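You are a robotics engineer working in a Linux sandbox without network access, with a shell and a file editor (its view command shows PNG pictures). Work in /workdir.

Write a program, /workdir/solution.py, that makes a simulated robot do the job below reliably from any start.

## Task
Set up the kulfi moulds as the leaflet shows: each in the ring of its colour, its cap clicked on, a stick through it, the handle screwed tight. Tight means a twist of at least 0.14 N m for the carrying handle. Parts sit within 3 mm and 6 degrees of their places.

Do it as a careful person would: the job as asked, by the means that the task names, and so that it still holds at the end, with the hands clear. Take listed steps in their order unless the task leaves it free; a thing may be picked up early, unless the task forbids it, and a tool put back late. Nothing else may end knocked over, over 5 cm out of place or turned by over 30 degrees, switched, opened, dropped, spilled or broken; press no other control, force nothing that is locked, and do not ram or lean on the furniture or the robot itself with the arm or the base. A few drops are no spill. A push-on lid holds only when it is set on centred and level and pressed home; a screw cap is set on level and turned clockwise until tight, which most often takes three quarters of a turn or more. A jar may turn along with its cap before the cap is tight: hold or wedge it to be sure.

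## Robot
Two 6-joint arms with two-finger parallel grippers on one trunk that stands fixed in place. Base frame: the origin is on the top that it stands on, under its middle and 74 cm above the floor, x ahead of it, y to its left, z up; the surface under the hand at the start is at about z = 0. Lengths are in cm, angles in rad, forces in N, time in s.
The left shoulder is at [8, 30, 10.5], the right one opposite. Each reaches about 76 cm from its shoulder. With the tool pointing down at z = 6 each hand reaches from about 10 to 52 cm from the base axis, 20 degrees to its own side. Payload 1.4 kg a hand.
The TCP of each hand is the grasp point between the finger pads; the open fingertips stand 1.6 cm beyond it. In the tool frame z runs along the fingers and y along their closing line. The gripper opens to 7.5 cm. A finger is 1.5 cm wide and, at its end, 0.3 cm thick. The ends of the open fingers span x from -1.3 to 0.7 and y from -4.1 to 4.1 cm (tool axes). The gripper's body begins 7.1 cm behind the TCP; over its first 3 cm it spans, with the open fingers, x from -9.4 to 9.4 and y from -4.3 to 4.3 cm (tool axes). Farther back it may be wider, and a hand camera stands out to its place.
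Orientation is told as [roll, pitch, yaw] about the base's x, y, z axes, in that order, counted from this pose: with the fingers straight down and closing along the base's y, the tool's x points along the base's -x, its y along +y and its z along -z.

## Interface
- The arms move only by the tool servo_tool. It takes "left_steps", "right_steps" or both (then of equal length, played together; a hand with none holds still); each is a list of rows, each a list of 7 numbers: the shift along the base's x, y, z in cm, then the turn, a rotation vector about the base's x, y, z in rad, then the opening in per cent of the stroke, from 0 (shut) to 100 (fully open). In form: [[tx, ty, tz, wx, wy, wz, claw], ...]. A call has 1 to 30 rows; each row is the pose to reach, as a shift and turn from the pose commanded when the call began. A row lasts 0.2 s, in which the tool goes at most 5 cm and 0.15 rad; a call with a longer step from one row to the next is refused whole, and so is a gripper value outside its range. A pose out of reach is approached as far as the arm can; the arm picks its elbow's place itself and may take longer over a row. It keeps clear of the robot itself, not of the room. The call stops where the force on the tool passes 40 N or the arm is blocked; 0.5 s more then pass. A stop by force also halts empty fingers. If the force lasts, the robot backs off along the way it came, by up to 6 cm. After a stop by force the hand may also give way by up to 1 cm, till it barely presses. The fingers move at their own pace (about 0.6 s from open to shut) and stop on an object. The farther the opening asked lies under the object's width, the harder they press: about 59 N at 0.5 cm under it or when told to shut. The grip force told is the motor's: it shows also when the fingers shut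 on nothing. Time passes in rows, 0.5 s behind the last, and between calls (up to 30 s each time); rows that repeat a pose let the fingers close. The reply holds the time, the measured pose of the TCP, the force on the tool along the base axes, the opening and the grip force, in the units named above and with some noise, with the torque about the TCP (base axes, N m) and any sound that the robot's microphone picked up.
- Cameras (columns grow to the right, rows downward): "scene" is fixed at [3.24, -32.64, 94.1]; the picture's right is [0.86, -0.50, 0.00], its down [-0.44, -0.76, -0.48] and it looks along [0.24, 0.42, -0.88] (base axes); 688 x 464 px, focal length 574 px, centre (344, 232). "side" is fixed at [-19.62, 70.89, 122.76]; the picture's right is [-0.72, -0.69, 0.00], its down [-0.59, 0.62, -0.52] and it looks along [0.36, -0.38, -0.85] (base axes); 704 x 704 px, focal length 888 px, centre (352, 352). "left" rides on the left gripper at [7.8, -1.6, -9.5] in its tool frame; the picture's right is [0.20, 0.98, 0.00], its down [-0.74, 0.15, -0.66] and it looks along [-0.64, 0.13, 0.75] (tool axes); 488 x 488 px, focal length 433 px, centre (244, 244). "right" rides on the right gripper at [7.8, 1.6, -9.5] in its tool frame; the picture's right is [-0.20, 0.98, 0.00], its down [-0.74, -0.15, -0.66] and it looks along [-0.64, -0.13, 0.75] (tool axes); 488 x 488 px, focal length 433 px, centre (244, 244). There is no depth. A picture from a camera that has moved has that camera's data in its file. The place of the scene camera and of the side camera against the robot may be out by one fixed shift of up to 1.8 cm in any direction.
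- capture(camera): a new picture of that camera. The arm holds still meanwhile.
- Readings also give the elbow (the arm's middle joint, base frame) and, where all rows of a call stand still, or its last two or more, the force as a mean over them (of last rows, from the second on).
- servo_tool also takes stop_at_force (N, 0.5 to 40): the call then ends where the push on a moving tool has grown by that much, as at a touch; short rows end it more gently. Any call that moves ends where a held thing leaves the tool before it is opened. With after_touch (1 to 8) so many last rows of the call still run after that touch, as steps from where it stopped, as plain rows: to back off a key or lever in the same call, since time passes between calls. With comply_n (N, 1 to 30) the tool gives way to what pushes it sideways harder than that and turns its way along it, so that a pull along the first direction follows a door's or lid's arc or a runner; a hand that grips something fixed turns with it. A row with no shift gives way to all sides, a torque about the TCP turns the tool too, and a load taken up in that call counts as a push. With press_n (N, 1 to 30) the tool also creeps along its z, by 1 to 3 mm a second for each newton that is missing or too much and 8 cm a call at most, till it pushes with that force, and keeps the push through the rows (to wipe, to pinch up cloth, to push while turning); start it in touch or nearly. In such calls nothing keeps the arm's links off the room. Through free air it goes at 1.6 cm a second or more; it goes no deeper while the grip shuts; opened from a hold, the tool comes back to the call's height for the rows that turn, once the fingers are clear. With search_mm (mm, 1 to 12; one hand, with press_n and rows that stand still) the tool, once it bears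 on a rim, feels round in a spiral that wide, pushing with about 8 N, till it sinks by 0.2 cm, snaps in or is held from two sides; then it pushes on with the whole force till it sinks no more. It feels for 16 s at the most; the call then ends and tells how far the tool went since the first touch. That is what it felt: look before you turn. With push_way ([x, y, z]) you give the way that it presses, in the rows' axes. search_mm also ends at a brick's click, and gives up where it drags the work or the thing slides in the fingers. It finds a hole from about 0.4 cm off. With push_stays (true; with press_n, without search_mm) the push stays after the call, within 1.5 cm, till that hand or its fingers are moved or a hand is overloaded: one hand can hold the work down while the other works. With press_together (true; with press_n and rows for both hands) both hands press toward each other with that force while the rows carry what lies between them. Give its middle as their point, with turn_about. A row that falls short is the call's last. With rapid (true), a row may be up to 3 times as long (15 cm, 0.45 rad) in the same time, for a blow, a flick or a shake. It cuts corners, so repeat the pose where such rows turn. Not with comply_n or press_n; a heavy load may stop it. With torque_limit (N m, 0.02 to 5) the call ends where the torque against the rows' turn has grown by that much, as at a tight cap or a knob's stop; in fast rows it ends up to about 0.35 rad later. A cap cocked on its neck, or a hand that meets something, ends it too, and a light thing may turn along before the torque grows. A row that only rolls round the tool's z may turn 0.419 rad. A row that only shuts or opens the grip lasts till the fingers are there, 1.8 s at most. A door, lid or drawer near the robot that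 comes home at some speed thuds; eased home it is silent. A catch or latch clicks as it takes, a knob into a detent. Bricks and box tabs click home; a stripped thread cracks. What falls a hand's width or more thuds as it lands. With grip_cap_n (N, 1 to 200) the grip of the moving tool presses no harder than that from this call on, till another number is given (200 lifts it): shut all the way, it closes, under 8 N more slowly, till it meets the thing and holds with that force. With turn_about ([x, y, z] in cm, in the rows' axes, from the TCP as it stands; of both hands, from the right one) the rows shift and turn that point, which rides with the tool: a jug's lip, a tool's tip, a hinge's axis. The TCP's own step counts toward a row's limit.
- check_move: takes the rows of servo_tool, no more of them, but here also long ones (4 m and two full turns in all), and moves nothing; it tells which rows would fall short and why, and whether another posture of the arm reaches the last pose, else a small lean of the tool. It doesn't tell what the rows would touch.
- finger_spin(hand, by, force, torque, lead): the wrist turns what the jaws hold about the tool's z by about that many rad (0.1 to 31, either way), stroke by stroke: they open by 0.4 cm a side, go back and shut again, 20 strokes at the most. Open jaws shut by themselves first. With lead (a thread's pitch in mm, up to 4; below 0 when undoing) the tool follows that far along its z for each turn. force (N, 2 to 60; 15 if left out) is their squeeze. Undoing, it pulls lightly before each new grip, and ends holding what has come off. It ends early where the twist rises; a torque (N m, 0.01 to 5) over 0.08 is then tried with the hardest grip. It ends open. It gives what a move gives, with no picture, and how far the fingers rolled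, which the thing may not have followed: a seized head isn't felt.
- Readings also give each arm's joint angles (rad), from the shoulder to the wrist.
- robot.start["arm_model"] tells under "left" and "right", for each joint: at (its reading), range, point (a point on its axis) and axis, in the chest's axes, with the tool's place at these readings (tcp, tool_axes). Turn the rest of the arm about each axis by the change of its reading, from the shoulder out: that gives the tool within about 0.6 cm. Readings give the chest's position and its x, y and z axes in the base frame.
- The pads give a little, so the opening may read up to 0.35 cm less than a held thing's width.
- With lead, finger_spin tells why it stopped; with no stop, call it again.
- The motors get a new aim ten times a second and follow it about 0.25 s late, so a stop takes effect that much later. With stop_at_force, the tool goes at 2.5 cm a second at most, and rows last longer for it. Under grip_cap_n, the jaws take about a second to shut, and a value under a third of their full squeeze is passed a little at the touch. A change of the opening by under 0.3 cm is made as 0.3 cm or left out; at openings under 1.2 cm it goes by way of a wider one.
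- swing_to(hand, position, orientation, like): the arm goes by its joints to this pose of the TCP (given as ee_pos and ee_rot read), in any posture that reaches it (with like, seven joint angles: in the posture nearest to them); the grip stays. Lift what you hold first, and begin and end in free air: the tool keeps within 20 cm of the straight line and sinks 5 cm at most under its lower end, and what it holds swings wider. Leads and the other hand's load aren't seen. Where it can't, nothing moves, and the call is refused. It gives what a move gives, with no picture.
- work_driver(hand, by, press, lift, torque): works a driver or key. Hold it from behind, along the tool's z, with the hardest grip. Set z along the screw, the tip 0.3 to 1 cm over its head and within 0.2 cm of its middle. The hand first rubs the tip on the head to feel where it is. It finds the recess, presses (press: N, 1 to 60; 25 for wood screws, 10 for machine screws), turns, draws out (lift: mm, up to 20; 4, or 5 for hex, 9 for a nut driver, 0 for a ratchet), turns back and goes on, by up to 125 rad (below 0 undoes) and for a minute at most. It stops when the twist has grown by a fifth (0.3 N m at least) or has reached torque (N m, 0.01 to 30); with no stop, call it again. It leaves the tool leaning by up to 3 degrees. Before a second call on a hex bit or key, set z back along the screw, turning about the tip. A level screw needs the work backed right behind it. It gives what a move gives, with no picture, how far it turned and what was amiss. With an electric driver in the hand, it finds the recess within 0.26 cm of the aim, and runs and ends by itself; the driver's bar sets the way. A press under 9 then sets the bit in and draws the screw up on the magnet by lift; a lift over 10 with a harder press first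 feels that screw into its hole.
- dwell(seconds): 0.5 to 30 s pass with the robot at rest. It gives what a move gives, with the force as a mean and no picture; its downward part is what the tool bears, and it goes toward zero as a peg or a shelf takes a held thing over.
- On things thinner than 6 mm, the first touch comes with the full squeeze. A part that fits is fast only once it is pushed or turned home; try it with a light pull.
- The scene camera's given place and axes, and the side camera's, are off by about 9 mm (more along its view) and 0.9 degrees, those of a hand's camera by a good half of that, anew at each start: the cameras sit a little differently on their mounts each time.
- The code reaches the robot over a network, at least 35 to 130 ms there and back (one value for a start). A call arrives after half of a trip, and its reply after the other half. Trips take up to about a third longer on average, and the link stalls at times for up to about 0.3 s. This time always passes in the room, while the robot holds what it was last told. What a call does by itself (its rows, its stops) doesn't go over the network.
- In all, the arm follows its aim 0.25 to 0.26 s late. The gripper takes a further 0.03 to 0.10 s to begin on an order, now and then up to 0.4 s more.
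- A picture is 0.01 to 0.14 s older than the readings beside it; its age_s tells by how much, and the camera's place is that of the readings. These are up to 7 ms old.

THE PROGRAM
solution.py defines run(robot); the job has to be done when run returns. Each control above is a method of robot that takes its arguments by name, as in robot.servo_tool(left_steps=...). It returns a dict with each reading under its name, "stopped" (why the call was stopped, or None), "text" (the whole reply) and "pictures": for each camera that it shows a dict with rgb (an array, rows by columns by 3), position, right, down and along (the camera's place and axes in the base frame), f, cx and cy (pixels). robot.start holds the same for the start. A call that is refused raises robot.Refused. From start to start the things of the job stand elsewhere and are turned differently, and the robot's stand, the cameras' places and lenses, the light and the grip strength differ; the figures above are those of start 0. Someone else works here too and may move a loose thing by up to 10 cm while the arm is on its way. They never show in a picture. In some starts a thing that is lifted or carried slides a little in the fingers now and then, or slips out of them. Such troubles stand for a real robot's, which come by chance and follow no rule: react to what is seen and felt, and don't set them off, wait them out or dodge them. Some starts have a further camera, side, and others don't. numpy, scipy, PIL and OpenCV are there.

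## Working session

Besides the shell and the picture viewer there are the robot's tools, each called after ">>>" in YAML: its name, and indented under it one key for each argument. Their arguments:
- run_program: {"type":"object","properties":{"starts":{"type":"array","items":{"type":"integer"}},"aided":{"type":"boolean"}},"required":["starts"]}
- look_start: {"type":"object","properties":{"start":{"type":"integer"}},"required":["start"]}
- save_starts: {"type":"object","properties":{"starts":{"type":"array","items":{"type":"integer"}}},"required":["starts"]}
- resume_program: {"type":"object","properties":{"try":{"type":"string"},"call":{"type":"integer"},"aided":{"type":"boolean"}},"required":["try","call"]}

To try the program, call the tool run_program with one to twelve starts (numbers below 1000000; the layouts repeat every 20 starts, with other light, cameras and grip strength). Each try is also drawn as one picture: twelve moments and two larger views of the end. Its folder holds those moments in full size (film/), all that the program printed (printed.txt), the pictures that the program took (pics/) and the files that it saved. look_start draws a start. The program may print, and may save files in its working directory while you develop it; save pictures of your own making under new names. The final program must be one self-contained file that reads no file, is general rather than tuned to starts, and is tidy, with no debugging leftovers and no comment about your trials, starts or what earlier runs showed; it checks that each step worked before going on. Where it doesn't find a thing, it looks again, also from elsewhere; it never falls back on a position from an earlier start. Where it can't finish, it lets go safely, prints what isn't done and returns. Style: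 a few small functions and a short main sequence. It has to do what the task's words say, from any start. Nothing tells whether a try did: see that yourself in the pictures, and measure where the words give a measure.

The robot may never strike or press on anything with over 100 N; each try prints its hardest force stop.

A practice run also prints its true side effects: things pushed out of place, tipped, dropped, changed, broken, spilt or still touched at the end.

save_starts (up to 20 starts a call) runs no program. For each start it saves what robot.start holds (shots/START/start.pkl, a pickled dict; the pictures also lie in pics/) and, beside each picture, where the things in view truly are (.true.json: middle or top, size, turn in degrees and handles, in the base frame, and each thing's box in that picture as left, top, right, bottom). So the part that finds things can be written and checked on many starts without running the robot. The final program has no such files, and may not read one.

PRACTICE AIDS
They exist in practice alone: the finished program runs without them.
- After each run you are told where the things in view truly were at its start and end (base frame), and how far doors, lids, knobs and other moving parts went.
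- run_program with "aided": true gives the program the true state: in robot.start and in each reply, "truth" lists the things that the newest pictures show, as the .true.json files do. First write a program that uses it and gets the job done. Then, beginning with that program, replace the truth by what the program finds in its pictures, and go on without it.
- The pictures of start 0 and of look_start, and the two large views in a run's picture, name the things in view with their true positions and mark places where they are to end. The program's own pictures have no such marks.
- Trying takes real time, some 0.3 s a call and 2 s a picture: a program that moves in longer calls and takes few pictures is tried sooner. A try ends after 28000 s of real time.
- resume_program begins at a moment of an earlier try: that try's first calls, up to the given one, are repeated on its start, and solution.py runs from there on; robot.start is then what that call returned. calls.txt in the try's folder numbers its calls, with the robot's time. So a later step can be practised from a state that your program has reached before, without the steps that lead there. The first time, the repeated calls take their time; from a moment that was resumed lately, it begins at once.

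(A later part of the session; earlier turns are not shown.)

```bash
cd /workdir; wc -l src/*.py; cat src/85_job.py
```

```text
   154 src/10_geometry.py
   157 src/20_arm.py
   128 src/30_room.py
   261 src/40_vision.py
    79 src/45_eyes.py
   136 src/50_things.py
   282 src/60_scene.py
   142 src/70_plan.py
   269 src/80_look.py
   524 src/85_job.py
    19 src/90_main.py
  2151 total


# ---------------------------------------------------------------- handling parts

PITCH = 0.125 / (2 * np.pi)     # how far the handle's thread advances for each rad
TIGHT = 0.2                     # the twist (N m) at which it counts as tight
PATIENCE = 3000                 # the time (s) after which a mishap ends the job
SLIPS = turn(1, np.arange(-45, 46, 9) * DEG)     # how a part may turn between the pads


class Job(Watcher):
    """Takes the parts home. missed: the parts that the last search didn't turn up. setbacks: the failed goes, by hand, kind of part and ring."""

    def __init__(self, robot):
        super().__init__(robot)
        self.missed, self.setbacks = [], Counter()

    def guesses(self, view, part):
        """Where a part is taken to be, then where else a view has it, then how else it may rest there."""
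        yield part.pose
        if part.shown is not STICK_IN_HOLDER and not part.done:
            fit = self.scene.search(part, Overhead([view], part.middle - 16, part.middle + 16))
            yield from [fit.pose] if fit and fit.merit > 0.35 else []
            yield from self.scene.resting(part.shape, part.pose)

    def spot(self, hand, part, slack):
        """Notes exactly where a part is, looking round it if it has been moved."""
        view = self.scene.bare(self.look(hand), part) if part.shown is STICK else self.look(hand)
        for guess in self.guesses(view, part):
            clear = next(self.scene.unhidden([view], apply(guess, part.shown.core)[1], *self.scene.stack(part)))
            loose = 0.015 if guess[2, 2] > 0.999 else 0.06
            fit = look_closely(part.shown, part.shade, guess, [clear], np.array([slack, slack, 0.6 * slack, loose, loose, 0.1]))
            if fit.support - 0.8 * max(0.3 - fit.filled, 0) > (0.48 if guess is part.pose else 0.56) and fit.seen > 20:
                hole = 3.5 * UP
                part.pose = shift(pos(fit.pose @ shift(hole)) - hole) if part.shown is STICK_IN_HOLDER else fit.pose
                return
        if not part.done:
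            part.pose = None
            raise Failed(f"the {part} isn't where it was")

    def take(self, move, lift):
        hand, part, leeway = move.hand, move.part, move.leeway + 0.35
        hand.opening = part.opening
        for _ in range(4):
            self.travel(hand, hand.inverse(shift(part.approach(move.tool)) @ move.tool))
            self.spot(hand, part, 0.7)
            move = Move(self, [hand], part, move.goal, leeway, under_way=True)
            if move.cost == np.inf:
                raise Failed(f"the {part} can't be taken as planned")
            if np.linalg.norm(difference(shift(part.approach(move.tool)) @ move.tool, hand.pose) * [1, 1, 1, 6, 6, 6]) < 2:
                break
        grip = inv(part.pose) @ move.tool
        hand.line(shift(0.55 * part.approach(move.tool)) @ move.tool, 1.0)
        self.spot(hand, part, 0.3)
        tool = part.pose @ grip
        if np.linalg.norm(pos(tool) - pos(move.tool)) > 1.5:
            raise Failed(f"the {part} has moved")
        hand.line(tool, 0.6)
        hand.settle(tool, within=0.15, height=0.2)
        if np.linalg.norm(pos(tool) - pos(hand.pose)) > 0.8:
            hand.line(shift(part.approach(tool)) @ tool, 1.0)
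            raise Failed(f"something is in the way of taking the {part}")
        hand.grip(0, part.force)
        hand.part, hand.held = part, clamped(inv(hand.pose) @ part.pose)
        hand.check_grip()
        hand.line(shift(lift * UP) @ hand.pose, 1.0)
        if part.shape is STICK and (hand.force[2] < -5.5 or np.linalg.norm(hand.torque) > 0.25):
            hand.line(tool, 0.5)
            self.let_go(hand)
            raise Failed("the stick is caught")

    def hover(self, hand, goal, depth):
        """The tool pose at which the held part best waits over its goal."""
        tools, costs = rate_puts(self.room(hand, hand.part), hand.part, inv(hand.held)[None], goal, depth, 1)
        if costs.min() == np.inf:
            raise Failed(f"the {hand.part} can't be put there as it is held")
        costs += np.tanh(4 * np.linalg.norm(tools[..., :3, 1] - hand.pose[:3, 1], axis=-1))
        return shift((depth + HOVER) * UP) @ tools[0, costs.argmin()]

    def sight_load(self, hand, *views):
        """Notes how the part sits in the hand, by some views of it. Tells whether they show it."""
        part, views = hand.part, [copy.copy(view) for view in views]
        for view in views:
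            view.pose = inv(hand.pose) @ view.pose
        shape, slack = part.top if part.done else part.shape, np.array([0.8, 0.12, 0.5, 0.012, 0.12, 0.012])
        if part.thin:
            slack = slack * ([0.3, 1, 0.3, 1, 0.3, 1] if len(views) == 1 else [1.4, 6 if shape is HANDLE else 1, 1.5, 1, 1, 1])
        fit = look_closely(shape, part.shade, hand.held, views, slack)
        if fit.support < 0.66 and len(views) > part.thin and not part.done:
            slipped = [look_closely(shape, part.shade, held, views, slack * [1.2, 1, 2, 1, 1, 1]) for held in SLIPS @ hand.held]
            best = max(slipped, key=lambda fit: fit.support * (1 + fit.filled))
            fit = best if best.support * (1 + best.filled) > 1.1 * fit.support * (1 + fit.filled) else fit
        if fit.support > 0.45:
            hand.held = fit.pose
        return fit.support > 0.45

    def sight_seat(self, view, part, slack, note=True):
        """The part's seat as a view has it, going by the whole stand and then by the part under it; None if the view doesn't show it."""
        scene, view, under = self.scene, self.without_loads(view), self.scene.under(part)
        stand = scene.fit_stand(view, scene.stand, np.array([slack, slack, 0.6 * slack, 0.015, 0.015, slack / 12]))
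        error, seat, support = stand.pose @ inv(scene.stand), scene.seat(part), stand.support
        if under:
            view.pose = inv(error) @ view.pose
            clear = next(scene.unhidden([view], apply(under.pose, under.top.core)[1], part, *scene.stack(under)))
            fit = look_closely(under.top, under.shade, under.pose, [clear], np.array([0.4, 0.4, 0.01, 0.01, 0.01, 0.01]))
            if fit.support > 0.55 and fit.seen > 55 and fit.filled > 0.5:
                seat, support = fit.pose @ shift(-under.rest * UP), support + fit.support - 0.55
        if support < 0.45 or stand.seen < 40:
            return None
        if note:
            if under:
                under.pose = seat @ shift(under.rest * UP)
            scene.move_stand(stand.pose)
        return error @ seat

    def find_seat(self, hand):
        """Carries the held part to where its seat is in sight, and finds the stand anew if it has been moved."""
        part, scene = hand.part, self.scene
        for _ in range(3):
            hover = self.hover(hand, scene.home(part.ring, part.seat), part.entry - part.seat)
            self.travel(hand, self.vantage(hand, hover, pos(scene.home(part.ring, part.entry))))
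            hand.check_grip()
            view = self.look(hand)
            self.sight_load(hand, view)
            seat = self.sight_seat(view, part, 0.7)
            if seat is not None:
                return seat
            self.stand_views()
        raise Failed(f"the place for the {part} can't be made out")

    def side_view(self, hand, seat):
        """The other hand's view of the held part, set right by the seat in it."""
        part, view = hand.part, self.look(self.other(hand))
        there = self.sight_seat(view, part, 0.7, False)
        if there is None:
            raise Failed(f"the place for the {part} is out of sight")
        view.pose = shift(pos((seat - there) @ shift(part.entry * UP))) @ view.pose
        return next(self.scene.unhidden([view], pos(hand.pose @ hand.held) + UP, *self.scene.stack(part)))

    def sight_handle(self, hand, seat):
        """Notes how the handle sits in the hand, which hides it from its own camera, by two views from the other. Tells whether they show it."""
        point, first = pos(seat) + Handle.entry * UP, self.side_view(hand, seat)
        self.watch(hand, point, unit(pos(first.pose) - point), [0.65, 0, 0])     # from behind, it is white on the white leaflet
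        return self.sight_load(hand, first, self.side_view(hand, seat))

    def measure(self, hand, seat, slack):
        """Looks at the held part and its seat together. Returns the seat's frame."""
        hand.check_grip()
        part = hand.part
        if part is self.scene.handle:
            self.sight_handle(hand, seat)
            return seat
        view = self.look(hand)
        if not part.thin:
            self.sight_load(hand, view)
        here = self.sight_seat(view, part, slack)
        seat = seat if here is None else here
        if part.thin:
            self.sight_load(hand, view, self.side_view(hand, seat))
        return seat

    def line_up(self, hand, seat):
        """Holds the part just over its seat. Returns the seat's frame as seen from there."""
        part = hand.part
        for n in range(5):
            trial = part.thin and n == 0
            tool = hand.over(seat, part.gap + 1.2 * trial)
            if np.linalg.norm(rotvec(np.array([tool, hand.holding(seat, 0)]) @ inv(hand.pose)), axis=1).min() > 12 * DEG:
                raise Failed(f"the {part} has turned in the fingers")
            hand.settle(tool, pos(hand.held), within=0.05)
            seat = self.measure(hand, seat, 0.25 if n else 0.45)
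            height = pos(inv(seat) @ hand.pose @ hand.held)[2] - part.entry
            miss = difference(hand.pose @ hand.held, hand.over(seat, height) @ hand.held)
            ev("miss", miss[:2], round(height, 2), miss[3:5] / DEG)
            if np.hypot(*miss[:2]) < part.play and np.linalg.norm(miss[3:]) < 2.5 * DEG and not trial:
                break
        return seat

    def enter(self, hand, seat, depth):
        """Lines the held part up and lowers it by depth into its seat, anew if it meets the rim. Returns the seat's frame.

        A stretched arm tends to land a wide part beyond its aim, so it aims short; after a miss it aims the other way.
        """
        part = hand.part
        amends = np.clip(0.15 - 0.5 * hand.q[1], -0.12, 0) * unit(pos(seat - hand.base) * [1, 1, 0])
        for _ in range(3):
            seat, foot = self.line_up(hand, seat), pos(hand.held)
            aim = seat if part.thin else shift(amends) @ seat
            hand.dip(hand.over(aim, 0.45), foot)
            hand.trim(hand.over(aim, pos(inv(seat) @ hand.pose @ hand.held)[2] - part.entry), foot, 0.05)
            ev("ready", pos(inv(seat) @ hand.pose @ hand.held), hand.force)
            for _ in range(2):
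                hand.dip(hand.over(aim, -0.6), foot)
            ev("dipped", pos(inv(seat) @ hand.pose @ hand.held), hand.force)
            if depth > 0.6:
                hand.line(hand.holding(seat, part.entry - depth), 0.25)
            ev("enter", pos(inv(seat) @ hand.pose @ hand.held), hand.force)
            if pos(inv(seat) @ hand.pose @ hand.held)[2] < part.entry - max(depth / 2, depth - 0.55):
                return seat
            amends = (amends - 0.8 * pos(hand.pose @ hand.held - seat) * [1, 1, 0]).clip(-0.18, 0.18)
            hand.dip(hand.over(seat, part.gap), foot)
        raise Failed(f"the {part} doesn't go in")

    def let_go(self, hand):
        part = hand.part
        ways = shift(np.outer([0.4, 0.55, 0.7, 0.85, 1], placed(part, hand.pose @ hand.held).approach(hand.pose)))
        hand.relax()
        hand.grip(min(hand.width + 1.4, FULL_OPENING))
        hand.part = None
        with suppress(Failed):
            hand.line(ways[np.sum(hand.inverse(ways[1:] @ hand.pose)[:, 2] > LOWER[2])] @ hand.pose, 1.0)

    def set_down(self, hand, goal, depth=1.0):
        """Puts the held part on the table."""
        part = hand.part
        self.travel(hand, hand.inverse(self.hover(hand, goal, depth)))
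        hand.check_grip()
        self.sight_load(hand, self.look(hand))
        hand.settle(shift(depth * UP) @ hand.holding(goal, 0), pos(hand.held), within=0.15)
        hand.line(shift(-0.15 * UP) @ hand.holding(goal, 0), 0.25)
        part.pose = self.scene.resting(part.shape, goal)[0]
        self.let_go(hand)

    def seat_mould(self, hand, seat):
        seat = self.enter(hand, seat, 1.2)
        hand.line(hand.holding(seat, 2.0), 0.6)
        hand.settle(hand.holding(seat, 1.6), pos(hand.held))
        hand.line(hand.holding(seat, Mould.seat), 0.25)

    def seat_cap(self, hand, seat):
        """Presses the cap ever harder until it clicks, and takes a fresh grip if it doesn't."""
        hand.snapped = False
        seat = self.enter(hand, seat, 0.6)
        tool = hand.holding(seat, Cap.seat + 0.1)
        for _ in range(3):
            with suppress(Failed):
                for _ in range(7):
                    if not hand.snapped:
                        hand.press(5, pos(hand.held))
                        ev("press", pos(inv(seat) @ hand.pose @ hand.held), hand.force)
            if hand.snapped:
                return
            hand.relax()
            hand.grip(hand.width + 1.2)
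            hand.settle(tool, within=0.15)
            hand.grip(0, Cap.force)
            hand.check_grip()
        raise Failed(f"the {hand.part} doesn't click")

    def seat_stick(self, hand, seat):
        seat = self.enter(hand, seat, 1.9)
        hand.line(hand.holding(seat, Stick.seat), 0.5)
        ev("stick", pos(inv(seat) @ hand.pose @ hand.held), hand.force)
        if pos(inv(seat) @ hand.pose @ hand.held)[2] > Stick.seat + 1:
            raise Failed("the stick is stuck")

    def seat_handle(self, hand, seat):
        hand.part.tight = False
        self.enter(hand, seat, 0.6)
        for _ in range(2):
            hand.press(3, pos(hand.held))
        ev("handle", pos(inv(seat) @ hand.pose @ hand.held), hand.force)
        sunk = pos(inv(seat) @ hand.pose @ hand.held)[2] < Handle.seat + 0.3
        if not (sunk and self.sight_handle(hand, seat) and np.hypot(*pos(inv(seat) @ hand.pose @ hand.held)[:2]) < 0.9):
            raise Failed("the handle doesn't go onto its stud")
        ev("handle seen", pos(inv(seat) @ hand.pose @ hand.held), (inv(seat) @ hand.pose @ hand.held)[:3, 2])

    def stroke(self, hand):
        """The tool poses of the widest clockwise turn that the hand can give the handle as it holds it."""
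        axis = pos(hand.pose @ hand.held @ shift(KNOB.core[1]))
        tools = shift(axis) @ headings(5, 65)[::-1] @ shift(-axis) @ hand.pose
        q, here = hand.inverse(tools), len(tools) // 2
        able = (joint_room(q) > 0.1) & (q[:, 2] > 0.65) & (self.room(hand, hand.part).gaps(q, 4.5).min(-1) > 0.6)
        return tools[here - np.cumprod(able[here - 1::-1]).sum():here + 1 + np.cumprod(able[here + 1:]).sum()]

    def screw(self, hand):
        """Turns the handle stroke by stroke, until a fresh grip meets the tightening torque at once.

        The joints' friction may end a stroke too, so the limit rises while strokes end early with little twist.
        """
        self.park(self.other(hand))
        tools, turned, limit = self.stroke(hand), 0, TIGHT
        travel = np.clip(pos(hand.pose @ hand.held)[2] - Handle.rest, 0.2, 0.5)
        while turned < 7 * 360 * DEG and len(tools) > 4:
            path, before = hand.inverse(shift(-min(PITCH * turned, travel) * UP) @ tools), hand.pose
            stopped = hand.follow(path[abs(path - hand.q).sum(1).argmin():], torque_limit=limit)
            angle = -difference(hand.pose, before)[5]
            stuck = stopped and angle < 25 * DEG
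            ev("turn", round((turned + angle) / DEG), stopped, hand.torque)
            if stuck and turned and (-hand.torque[2] > TIGHT or limit > 2 * TIGHT):
                return self.wrench(hand)
            turned, limit = turned + max(angle, 20 * DEG), limit + 0.07 if stuck else TIGHT
            hand.relax()
            hand.grip(4.4)
            hand.follow(path[abs(path - hand.q).sum(1).argmin()::-1])
            hand.settle(hand.forward(path[0]), within=0.15)
            hand.grip(0, Handle.force)
            hand.check_grip()
        raise Failed("the handle doesn't get tight")

    def wrench(self, hand):
        """Gives the snug handle a last, slow and firm twist."""
        axis = pos(hand.pose @ hand.held @ shift(KNOB.core[1]))
        hand.part.tight = True
        hand.follow(hand.inverse(shift(axis) @ turn(2, -np.arange(1, 9) * 2 * DEG) @ shift(-axis) @ hand.pose), torque_limit=0.35)
        ev("wrench", hand.torque)

    def lift_clear(self, hand):
        """Draws the held part up out of its seat."""
        hand.check_grip()
        hand.line(shift(max(hand.part.entry + HOVER - pos(hand.pose @ hand.held)[2], 0) * UP) @ hand.pose, 0.6)

    def bring_home(self, hand):
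        """Puts the held part into its seat, in up to three goes."""
        part, scene = hand.part, self.scene
        for last in (False, False, True):
            try:
                seat = self.find_seat(hand)
                self.travel(hand, hand.inverse(self.hover(hand, shift(pos(seat) + part.seat * UP), part.entry - part.seat)))
                if part.thin:
                    self.watch(hand, pos(seat) + (part.entry + 0.5) * UP, np.cross(UP, hand.pose[:3, 1]), 0.7 * UP)
                return {Mould: self.seat_mould, Cap: self.seat_cap, Stick: self.seat_stick, Handle: self.seat_handle}[type(part)](hand, seat)
            except Failed:
                hand.check_grip()
                self.setbacks[hand, type(part), part.ring] += 1
                if last:
                    raise
            self.lift_clear(hand)
            if isinstance(part, Stick):
                part.ring = min(scene.free_rings, key=lambda ring: awkwardness(self, hand, placed(part, part.pose, ring)))
            if scene.under(part):
                self.sight_home(scene.under(part), self.stand_views())

    def carry_out(self, move):
        """Takes a part to its goal, or mends it if it is home already."""
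        hand, part = move.hand, move.part
        if move.goal is not None:
            self.take(move, part.lift)
            return self.set_down(hand, move.goal)
        if not part.done:
            self.take(move, part.lift)
            self.bring_home(hand)
            self.scene.note_home(part)
        elif part.tight:
            self.straighten(move)
        else:
            self.take(move, 0)
        if not part.tight:
            self.screw(hand)
        self.let_go(hand)

    def put_aside(self, hand):
        """Puts the held part back where it was or on a free place; tilted, if it can't be put down square as it is held."""
        part, scene = hand.part, self.scene
        self.lift_clear(hand)
        goals, room = [] if part.shown is STICK_IN_HOLDER else [(-2, part.pose)], self.room(hand, part)
        for spot in staging_places(self, part, 5):
            goals += [(0, goal) for goal in (scene.lying_at(spot, part.shape) if part.thin else [spot])]
            for tool in hand_pose(0, np.array([-35, -15, 10]) * DEG):
                balls = carried(tool, np.vstack([hand.load, hand_balls(hand.side, hand.width)]))
                tilted = shift([*-placed(part, tool @ hand.held).middle[:2], 0.2 - (balls[:, 2] - balls[:, 3]).min()]) @ tool @ hand.held
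                goals += [(15 + 20 * abs(tilted[2, 2] - (not part.thin)), goal) for goal in spot @ headings(60) @ tilted]
        costs = [cost + rate_puts(room, part, inv(hand.held)[None], goal, 1, 0.5)[1].min() for cost, goal in goals]
        self.set_down(hand, goals[np.argmin(costs)][1])

    def recover(self):
        """Puts down what a hand still holds, or lets go of it if it is home or there is no other way."""
        for hand in self.hands:
            part = hand.part
            if part is not None and not part.done:
                with suppress(Failed):
                    self.put_aside(hand)
            if hand.part is not None:
                part.pose = part.pose if part.done else None
                with suppress(Failed):
                    self.let_go(hand)

    def stand_views(self):
        """Finds the stand exactly. Returns views of it from above, each set right by the stand in it."""
        scene = self.scene
        for _ in range(3):
            views = []
            for view in self.scan(apply(scene.stand, RING_PLACES + 9 * UP), np.full(len(RING_PLACES), 2.2), 4):
                fit = self.spot_stand(view, pos(scene.stand) - 22, pos(scene.stand) + 22)
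                if fit and fit.seen > 300:
                    scene.move_stand(fit.pose)
                    view.pose = inv(fit.pose) @ view.pose
                    views.append(view)
            for view in views:
                view.pose = scene.stand @ view.pose
            if len(views) > 1:
                return views
            self.locate_stand()
        raise Failed("the stand can't be looked over")

    def sight_home(self, part, views):
        """Notes how a part stands in its place. Returns how far its top is off, or None if the views don't show it there."""
        home, top = self.scene.home(part.ring, part.rest), shift(part.shape.length * UP)
        clear = list(self.scene.unhidden(views, apply(home, part.top.core)[1], *self.scene.stack(part)))
        fit = look_closely(part.top, part.shade, home, clear, np.array([0.8, 0.8, 0.3, 0.03, 0.03, 0.01]))
        ev("inspect", part, round(fit.support, 2), round(fit.filled, 2), pos(fit.pose @ top - home @ top))
        if fit.support < 0.45 or fit.filled < 0.3:
            return None
        if not part.thin:
            part.pose = shift((part.rest - pos(fit.pose)[2]) * UP) @ fit.pose
        return np.linalg.norm(pos(part.pose @ top - home @ top)[:2])

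    def inspect(self, parts):
        """Looks whether parts are home. Those that turn up elsewhere count as not done; returns those that lean or are loose."""
        views = self.stand_views()
        offsets = {part: self.sight_home(part, views) for part in parts}
        missing = [part for part in parts if offsets[part] is None]
        for part in missing:
            part.done, part.pose = False, None
        try:
            self.find(missing, [], (0.58, 0.52, 0.48))
        finally:
            for part in missing:
                if part.pose is None:
                    self.scene.note_home(part)
        return [part for part in parts if part.done and (not part.tight or not part.thin and (offsets[part] or 0) > 0.3)]

    def straighten(self, move):
        """Lifts a leaning mould a little, by itself or by its cap, and sets it down upright."""
        hand, part, scene = move.hand, move.part, self.scene
        self.take(move, 0.4)
        view = self.look(hand)
        self.sight_load(hand, view)
        fit = scene.fit_stand(view, scene.stand, np.array([0.5, 0.5, 0.3, 0.015, 0.015, 0.04]))
        seat = (fit.pose @ inv(scene.stand) if fit.support > 0.5 else np.eye(4)) @ scene.home(part.ring, 0)
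        hand.settle(hand.holding(seat, part.rest + 0.4), pos(hand.held), within=0.05)
        hand.line(hand.holding(seat, part.rest - 0.05), 0.2)
        for straightened in reversed(scene.stack(part)):
            scene.note_home(straightened)

    def next_move(self, parts):
        """Plans for the parts that are not home yet. Those that are lost are looked for, and left till last if they don't turn up."""
        if any(isinstance(part, Stick) and part.pose is None and part not in self.missed for part in parts):
            self.find_holder()
        lost = [part for part in parts if part.pose is None]
        self.find(lost if len(lost) == len(parts) else [part for part in lost if part not in self.missed], [])
        self.missed, found = ([part for part in parts if (part.pose is None) is missing] for missing in (True, False))
        if not found:
            self.check_homes(parts)
            raise Failed(f"the {parts[0]} doesn't lie about")
        if isinstance(parts[0], Stick):
            self.share_rings(found)
        move = next_move(self, found)
        if move is None:
            for part in found:
                part.pose = None
            raise Failed(f"no way to take the {found[0]} home")
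        return move

    def share_rings(self, sticks):
        """Gives each stick the free ring that suits it best, and a lying one the handier end for its foot."""
        for stick in sticks:
            poses = [stick.pose] + [stick.pose @ shift(STICK.length * UP) @ turn(0, np.pi)] * int(stick.lying)
            ways = [placed(stick, pose, ring) for pose in poses for ring in self.scene.free_rings]
            best = min(ways, key=lambda way: Move(self, self.hands, way, leeway=0.3).cost)
            stick.pose, stick.ring = best.pose, best.ring

    def check_homes(self, parts):
        """Notes which of some lost parts are in their places after all."""
        views = self.stand_views()
        for part in parts:
            for part.ring in self.scene.free_rings if isinstance(part, Stick) else [part.ring]:
                self.scene.note_home(part)
                if self.sight_home(part, views) is not None:
                    break
                part.done, part.pose = False, None

    def attempt(self, move):
        """Carries out a move; if it fails, that grip is less liked from then on."""
        try:
            self.carry_out(move)
        except Failed:
            move.part.failed_tools += (move.tool,)
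            raise
        move.part.failed_tools = ()

    def install(self, parts):
        """Takes parts home one by one, looks them over and mends them, going on after a mishap."""
        rounds, mishaps = 0, 0
        for _ in range(4 * len(parts) + 12):
            try:
                checkpoint(self)
                left = [part for part in parts if not part.done]
                if left:
                    self.attempt(self.next_move(left))
                    continue
                faulty, rounds = self.inspect(parts + [cap for cap in self.scene.caps if cap.done and cap not in parts]), rounds + 1
                if all(part.done for part in parts) and (not faulty or rounds > 4):
                    return
                for move in filter(None, (next_move(self, [part]) for part in faulty)):
                    self.attempt(move)
            except Exception as mishap:
                print("Mishap:", mishap)
                self.recover()
                mishaps += 1
                if mishaps > 9 or max(hand.reply["time_s"] for hand in self.hands) > PATIENCE:
                    break
        if not all(part.done for part in parts):
            raise Failed(f"not every {type(parts[0]).__name__.lower()} could be put in its place")

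    def lay_out(self, parts):
        """Moves the parts that can't be taken home from where they lie."""
        for part in parts:
            try:
                checkpoint(self)
                move = self.next_move([part])
                if move.goal is not None:
                    self.attempt(move)
            except Failed:
                self.recover()

    def finish(self):
        """Lets go, gets the hands clear and tells what isn't done."""
        self.recover()
        for hand in self.hands * 2:
            with suppress(Failed):
                self.park(hand)
        left = [str(part) for part in self.scene.parts if not (part.done and part.tight)]
        print("Not done: " + ", ".join(left) if left else "The kulfi set is put together.")
```

```bash
cd /workdir; cat src/90_main.py; cat src/60_scene.py
```

```text
# ---------------------------------------------------------------- the job

def run(robot):
    job = Job(robot)
    scene = job.scene
    try:
        job.get_ready()
        job.lay_out([cap for cap in scene.caps if hemmed_in(job, cap)])
        job.install(scene.moulds)
        job.lay_out([scene.handle])
        job.install(scene.caps)
        job.install(scene.sticks)
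        job.install([scene.handle])
    except Failed as failure:
        print("Stopped:", failure)
    finally:
        job.finish()


# ---------------------------------------------------------------- the parts and the scene

def grip_poses(heights, tilts, depth=0.0, skews=(0,)):
    """Tool poses in a part's frame: the point of its axis at each height lies by depth beyond the TCP."""
    return np.array([shift(height * UP) @ hand_pose(0, tilt * DEG) @ shift([0.2, 0, -depth]) @ turn(2, skew * DEG)
                     for height, tilt, skew in grid(heights, tilts, skews)])


def either_way(*tilts):
    return np.r_[tilts, np.negative(tilts)]


def axis_balls(*balls):
    return np.array([[0, 0, height, radius] for height, radius in balls], float)


class Part:
    """A loose part. Its pose has its foot for origin and its axis for z.

    shape, top: all of it, and what shows once it is home. rests: how it may lie about. balls: the room it takes in the hand.
    Heights of its foot: entry, where it meets its seat; seat, where the hand lets go; rest, where it ends.
    It is lined up by gap over its entry, to within play; a thin part takes both hands' cameras for that.
    It is best held by a hand that leans by best_tilt, and pressed home by one that leans by no more than most_tilt.
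    """

    lift, opening, thin, tight, most_tilt = 5.5, FULL_OPENING, False, True, 180

    def __init__(self, shade, ring=None):
        self.shade, self.ring = shade, ring
        self.pose, self.done, self.failed_tools = None, False, ()

    def __str__(self):
        return type(self).__name__.lower() if self.ring is None else f"{COLOURS[self.ring]} {type(self).__name__.lower()}"

    @property
    def lying(self):
        return self.pose[2, 2] < 0.6

    @property
    def middle(self):
        return pos(self.pose @ shift(self.shape.length / 2 * UP))

    def grips(self, goal):
        """The grips that serve to take it to a goal on the table, or home if there is none."""
        if self.lying and goal is not None and goal[2, 2] < 0.6:
            return self.turning_grips
        return self.lying_grips if self.lying else self.standing_grips

    @property
    def shown(self):
        return self.top if self.done else self.shape

    def approach(self, tools):
        """From where the open hand comes in to these poses."""
        return 5 * unit(UP - tools[..., :3, 1] * tools[..., 2:3, 1])


class Mould(Part):
    shape, top = MOULD, Turned([(1.8, 4.7, 2.19, 7.67), (2.19, 7.67, 2.19, 8.8)], [(2.19, 8.8), (2.045, 8.8)])
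    rests = leaning(0, 0.45) + leaning(83, 1.6, 18) + leaning(28, 0.8, 45)
    balls = axis_balls((1, 1.4), (3, 1.6), (5, 1.9), (7.3, 2.4))
    standing_grips = grip_poses([7.5], [5, 15, 25, 35, 45, -15, -30])
    lying_grips = grip_poses([7.2], either_way(48, 55, 62, 70, 83, 96, 110, 124), 0.2)
    turning_grips = grip_poses([7.2, 4.6], either_way(70, 83, 96, 110), 0.2)
    widths, force, best_tilt = (3.2, 4.7), 15, 22
    entry, seat, rest, gap, play = 5.0, 0.7, 0.7, 0.8, 0.3


class Cap(Part):
    shape = top = CAP
    rests = leaning(0, 0.45)
    balls = np.c_[circle(1.6, 0.6, 6)[0], np.full(6, 1.0)]
    standing_grips = lying_grips = turning_grips = grip_poses([0.62], [0, 7, 14, 20, 30, 40, 50, -12], 1.15)
    widths, force, best_tilt, most_tilt, opening = (4.6, 5.3), 40, 10, 20, 7.0
    entry, seat, rest, gap, play = 9.5, 8.7, 8.7, 1.6, 0.15


class Stick(Part):
    shape, top = STICK, Turned([(0.3, 9.7, 0.3, 13.5)], [(0.3, 13.5)])
    rests = leaning(90, 0.3, 5)[:36] + leaning(90, 1.2, 5)[:36]
    balls = axis_balls(*[(height, 0.4) for height in np.arange(0.3, 13.5, 1.6)])
    standing_grips = np.concatenate([grip_poses([height], [tilt], 0.6) for height, tilt in [(6.9, 22), (6.4, 30), (5.7, 38), (5.3, 46), (5.2, 54)]])
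    lying_grips = grip_poses([4.5], either_way(48, 55, 62, 76, 90), 1.3)
    turning_grips = grip_poses([6.7], either_way(76, 90), 1.3)
    widths, force, best_tilt, opening, lift, thin = (0.25, 0.9), 40, 25, 3.0, 5.3, True
    entry, seat, rest, gap, play = 10.6, 7.6, 1.1, 0.7, 0.12

    @property
    def shown(self):
        return super().shown if self.done or self.lying else STICK_IN_HOLDER

    def approach(self, tools):
        return super().approach(tools) if self.lying else -4.5 * tools[..., :3, 2]


class Handle(Part):
    shape = top = HANDLE
    rests = leaning(87, 1.4, 8)
    balls = axis_balls((0.8, 1.2), (3, 0.5), (5, 0.5), (7, 0.5), (9, 0.6), (11, 1.8))
    standing_grips = lying_grips = grip_poses([10.95], [52, 58, 64, 70], 0.7)
    turning_grips = np.concatenate([grip_poses([height], either_way(76, 90, 104), depth, (-18, 0, 18)) for height, depth in [(5, 1.1), (7.5, 1.1), (10.95, 1)]])
    widths, force, best_tilt, opening, thin, tight = (0.45, 3.4), 50, 58, 5.5, True, False
    entry, seat, rest, gap, play = 6.6, 5.9, 5.35, 0.7, 0.1


TABLE = Solid(shift([30, 0, -10.5]), (200, 200, 10))     # floors count half a centimetre low, so that fingertips may reach them


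class Scene:
    """Where everything is, as far as it is known."""

    def __init__(self):
        self.moulds, self.caps = ([kind(shade, ring) for ring, shade in enumerate(COLOURS)] for kind in (Mould, Cap))
        self.sticks, self.handle = [Stick("wood") for _ in COLOURS], Handle("white")
        self.parts = self.moulds + self.caps + self.sticks + [self.handle]
        self.stand, self.boards, self.leaflet, self.holder, self.clutter, self.spots = None, [], [], [], [], None

    def overhang(self, points):
        """How far points lie beyond the edge of the nearest board."""
        beyond = [np.moveaxis(abs(apply(board.back, points)) - board.half, -1, 0) for board in self.boards]
        return np.min([corner_gap(x, y) for x, y, _ in beyond] + [np.full(points.shape[:-1], 99)], 0)

    def floor(self, points):
        return 0.9 * (self.overhang(points) < 0)

    def things(self, *but):
        """The solids that stand on the table."""
        stand = [] if self.stand is None else [Solid(self.stand @ shift(2.5 * UP), (0, 0, 2.5), 10), Solid(self.stand @ shift(5.8 * UP), (0, 0, 0.8), 1)]
        return self.leaflet + self.holder + stand + [solid for part in self.parts if part.pose is not None and part not in but for solid in part.shape.solids(part.pose)]

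    def solids(self, *but):
        return [TABLE] + POLE + self.boards + self.clutter + self.things(*but)

    def stacks(self, part):
        """The solids that the rings may hold by the time that a part is taken home."""
        kinds = [] if part.done else {Cap: [Mould, Cap], Handle: [Mould, Cap, Stick]}.get(type(part), [])
        return [solid for ring in range(len(COLOURS)) for kind in kinds for solid in kind.top.solids(self.home(ring, kind.rest))]

    def stack(self, part):
        """The part, and the parts under it in its ring."""
        column = [] if part.ring is None or not (part.done or part.thin) else [self.moulds[part.ring], self.caps[part.ring]]
        return [part] + column[:self.parts.index(part) // len(COLOURS)]

    def move_stand(self, pose):
        for part in self.parts:
            if part.done:
                part.pose = level(pose) @ inv(self.stand) @ part.pose
        self.stand = level(pose)

    def note_home(self, part):
        part.done, part.pose = True, self.seat(part) @ shift(part.rest * UP)

    def under(self, part):
        return {Cap: self.moulds, Stick: self.caps}[type(part)][part.ring] if isinstance(part, (Cap, Stick)) else None

    def seat(self, part):
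        """The frame, at table height, on whose axis a part belongs."""
        under = self.under(part)
        return under.pose @ shift(-under.rest * UP) if under else self.home(part.ring, 0)

    def home(self, ring, height):
        return shift(pos(self.stand @ shift(height * UP + (0 if ring is None else RING_PLACES[ring]))))

    @property
    def free_rings(self):
        return set(range(len(COLOURS))) - {stick.ring for stick in self.sticks if stick.done}

    @property
    def tops(self):
        """The heights and radii at which each ring's colour shows from above."""
        return [[(5, 0, 2.8), (10, 0, 2.5) if cap.done else (9.5, 0, 2.2)] if mould.done else [(5, 1.8, 2.8)] for mould, cap in zip(self.moulds, self.caps)]

    def fit_stand(self, view, guess, slack=(1.5, 1.5, 2.5, 0.07, 0.07, 0.1)):
        """The stand, with the parts that it has got, in one view, from a guess that is right to about half a centimetre."""
        seated = [part for part in self.moulds + self.caps + self.sticks if part.done]
        tips = [pos(inv(self.stand) @ part.pose @ shift(part.shape.length * UP)) for part in seated]
        places = [*RING_PLACES, (0, 0, 0)] + [(x, y, part.rest) for part, (x, y, _) in zip(seated, tips)]
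        scale = view.f / np.linalg.norm(pos(guess) - pos(view.pose))
        rough = Fit(Group([RING_EDGE] * 6 + [PLATE] + [part.top.silhouette for part in seated], places), guess,
                    [view.tinted(*HUES)], slack, np.round(scale * np.array([0.7, 0.6, 0.45]) + 1))
        shape = Group([RING] * 6 + [PLATE] + [part.top for part in seated], places)
        return max((Fit(shape, guess, [view], slack, (5, 4, 3, 3, 2, 2, 2), start=start) for start in (rough.x, None)), key=lambda fit: fit.support)

    def unhidden(self, views, point, *but):
        """The views without the things that stand in front of a point."""
        solids = [solid for solid in self.things(*but) if solid.corners[:, 2].max() > point[2] - 1.5]
        for view in views:
            eye = pos(view.pose)
            sight = np.linspace(eye, point, 30)
            yield view.without([solid.corners for solid in solids
                                if np.linalg.norm((pos(solid.pose) - eye)[:2]) < np.linalg.norm((point - eye)[:2]) + 1 and solid.gap(sight).min() < 7])

    def bare(self, view, stick):
        """The view without other things and the boards' edges, which look much like a lying stick."""
        rims = [apply(board.pose, np.array([[1, 1, 1], [-1, 1, 1], [-1, -1, 1], [1, -1, 1], [1, 1, 1]]) * board.half) for board in self.boards]
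        edges = [rod(a, b, 0.6) for rim in rims for a, b in zip(rim, rim[1:])]
        return view.without([solid.corners for solid in edges]).without([solid.corners for solid in self.clutter + self.things(stick)], 12)

    def resting(self, shape, guess):
        """The poses near a guess in which a shape may rest on the table or the boards."""
        if guess[2, 2] > 0.6 and shape in (MOULD, CAP):
            foot, radius = pos(guess @ shift(0.6 * shape.length * UP)) * [1, 1, 0], shape.cones[0, 0]
            beyond, *slope = self.overhang(foot + 0.5 * np.eye(4, 3, -1))
            poses = [shift(foot + z * UP) for z, able in ((0.9, beyond < 0.7), (0, beyond > radius - 0.7)) if able]
            if shape is CAP and -0.7 < beyond < radius + 0.3:
                poses += [standing(foot + z * UP, unit(UP + rise * unit(slope - beyond))) for z, rise in ((0.6, 0.22), (0.9, 0.36))]
            return poses + ([guess] if guess[2, 2] < 0.99 else [])
        ends, poses = apply(guess, np.outer([0.05, 0.93], shape.length * UP)) * [1, 1, 0], []
        for pair in (ends, ends[::-1])[:1 + (shape is HANDLE)]:
            floors = np.maximum(self.floor(pair), self.floor(pair.mean(0)[None]) * (shape is STICK))
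            foot, head = pair + np.outer(floors + [shape.cones[0, 0], shape.cones[:, 2].max()], UP)
            poses.append(standing(foot - 0.05 * shape.length * unit(head - foot), unit(head - foot)))
        return poses

    def lying_at(self, spot, shape):
        return [self.resting(shape, spot @ lying @ shift(-shape.length / 2 * UP))[0] for lying in leaning(90, 0, 45)]

    def search(self, part, overhead, count=3):
        """The fit of a part that is best in the overhead's views, or None."""
        points, shade, fits = overhead.places + 1.5 * UP, part.shade, []
        allowed = (np.min([solid.gap(points) for solid in POLE + MOUNTS + self.things(part)], 0) > 0.5) * np.interp(points[..., 0], [-3, 3, 52, 62], [0.3, 1, 1, 0.3])
        if part.shape is STICK:
            overhead, shade = Overhead([self.bare(view, part) for view in overhead.views], *overhead.bounds), "thin wood"
        for guess in overhead.likely(part.shape, shade, part.rests, count, allowed):
            views = sorted(overhead.views, key=lambda view: -np.prod(filling(view, part.shape, part.shade, guess)) * view.f / np.linalg.norm(pos(view.pose) - pos(guess)))
            views = list(self.unhidden(views[:6], apply(guess, part.shape.core)[1], part))
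            for pose in self.resting(part.shape, guess):
                loose = 0.04 if 1e-3 < abs(pose[2, 2]) < 0.999 else 0.003
                fits.append(refine(part.shape, shade, pose, views, (1.5, 1.5, 0.02, loose, loose, 0.2)))
        for fit in fits:
            middle = apply(fit.pose, part.shape.core)[1]
            fit.merit *= 0.6 if any(solid.gap(middle) < -1 for solid in self.clutter + MOUNTS) else 1
            fit.merit *= 0.87 if part.shade == "white" and any(solid.gap(middle) < 3 for solid in self.leaflet) else 1
        return max(fits, key=lambda fit: fit.merit, default=None)

    def map_fixtures(self, overhead):
        """Finds the boards, the leaflet, the sticks in their holder, and whatever else takes up room."""
        def fitted(shape, shade, guess):
            return Fit(shape, guess, [view.tinted(shade) for view in overhead.views], (1, 1, 0.005, 1e-4, 1e-4, 0.05), (10, 7, 5, 4)).pose

        self.boards = [Solid(fitted(BOARD, "wood", guess), (*BOARD.half, 0.4)) for guess in overhead.likely(BOARD, "wood", headings(4, 12), 2)]
        beyond = overhead.places[..., 0] > pos(self.stand)[0] + 12
        for guess in overhead.likely(LEAFLET, "white", headings(4, 16), 1, beyond):
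            edge = fitted(LEAFLET, "table", guess) @ shift([-LEAFLET.half[0], 0, 0])
            self.leaflet = [Solid(edge @ turn(1, LEAFLET_LEAN) @ shift([1, 0, 15]), (1, LEAFLET.half[1], 16)), Solid(edge @ shift([11, 0, 1]), (10, LEAFLET.half[1], 1))]
        self.map_holder(overhead)
        self.map_clutter(overhead)

    def map_holder(self, overhead):
        """Finds the holder by the sticks that may still stand in it, and notes those that do."""
        places = {stick: place for stick, place in zip(self.sticks, HOLDER_PLACES) if not stick.done and (stick.pose is None or not stick.lying)}
        shafts, away = Group([SHAFT] * len(places), list(places.values())), np.linalg.norm(overhead.places - pos(self.stand), axis=-1)
        allowed = (away > 12) * (np.linalg.norm(overhead.places - pos(self.holder[0].pose), axis=-1) < 12 if self.holder else self.floor(overhead.places) > 0)
        for guess in overhead.likely(shafts, "upright", headings(3, 15), 1, allowed):
            fit = Fit(shafts, guess, overhead.views, (0.5, 0.5, 0.005, 1e-4, 1e-4, 0.05), (4, 3, 3, 2), 1.5)
            poses = {stick: shift(pos(fit.pose @ shift(place))) for stick, place in places.items()}
            there = [stick for stick in poses if not self.holder or Fit(SHAFT, poses[stick], overhead.views, (0.1, 0.1, 0.01, 0.01, 0.01, 0.01), (3, 2, 2), 1).support > 0.55]
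            if there:
                self.holder = [Solid(fit.pose @ shift(2.2 * UP), (4, 7.5, 2.2))]
            for stick in there:
                stick.pose = poses[stick]

    def map_clutter(self, overhead):
        table, wood = overhead.map("table", 0.5), overhead.map("wood", 0.5)
        seen, known = table[..., 1] > 0.1, np.min([solid.gap(overhead.places + 0.3 * UP) for solid in self.solids()[1:]], 0) < 1.5
        covered = cv2.morphologyEx((seen & ~known & (table[..., 0] < 0.3 * table[..., 1])).astype(np.uint8), cv2.MORPH_OPEN, np.ones((14, 14)))
        count, labels = cv2.connectedComponents(covered)
        self.clutter = []
        for label in range(1, count):
            middle, size, angle = cv2.minAreaRect(overhead.places[labels == label][:, :2].astype(np.float32))
            pose, half = shift([*middle, 0]) @ turn(2, angle * DEG), np.divide(size, 2)
            self.clutter += [Solid(pose, (*half, 2.5)), Solid(pose, (*half + 1, 11), least=0.4)]
        bare = seen & (table[..., 0] + wood[..., 0] > 0.6 * table[..., 1])
        self.spots = overhead.places[::4, ::4][cv2.blur(bare.astype(np.float32), (14, 14))[::4, ::4] > 0.95]

    def free_spots(self, part):
        """Poses for a part to stand in, on level ground, and how much room each has."""
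        floors = self.floor(self.spots[:, None] + circle(3.5, 0, 12)[0])
        spots = (self.spots + floors[:, :1] * UP)[np.ptp(floors, axis=1) == 0]
        return shift(spots), np.min([solid.gap(spots + 1.5 * UP) for solid in POLE + self.clutter + self.things(part)], 0)
```

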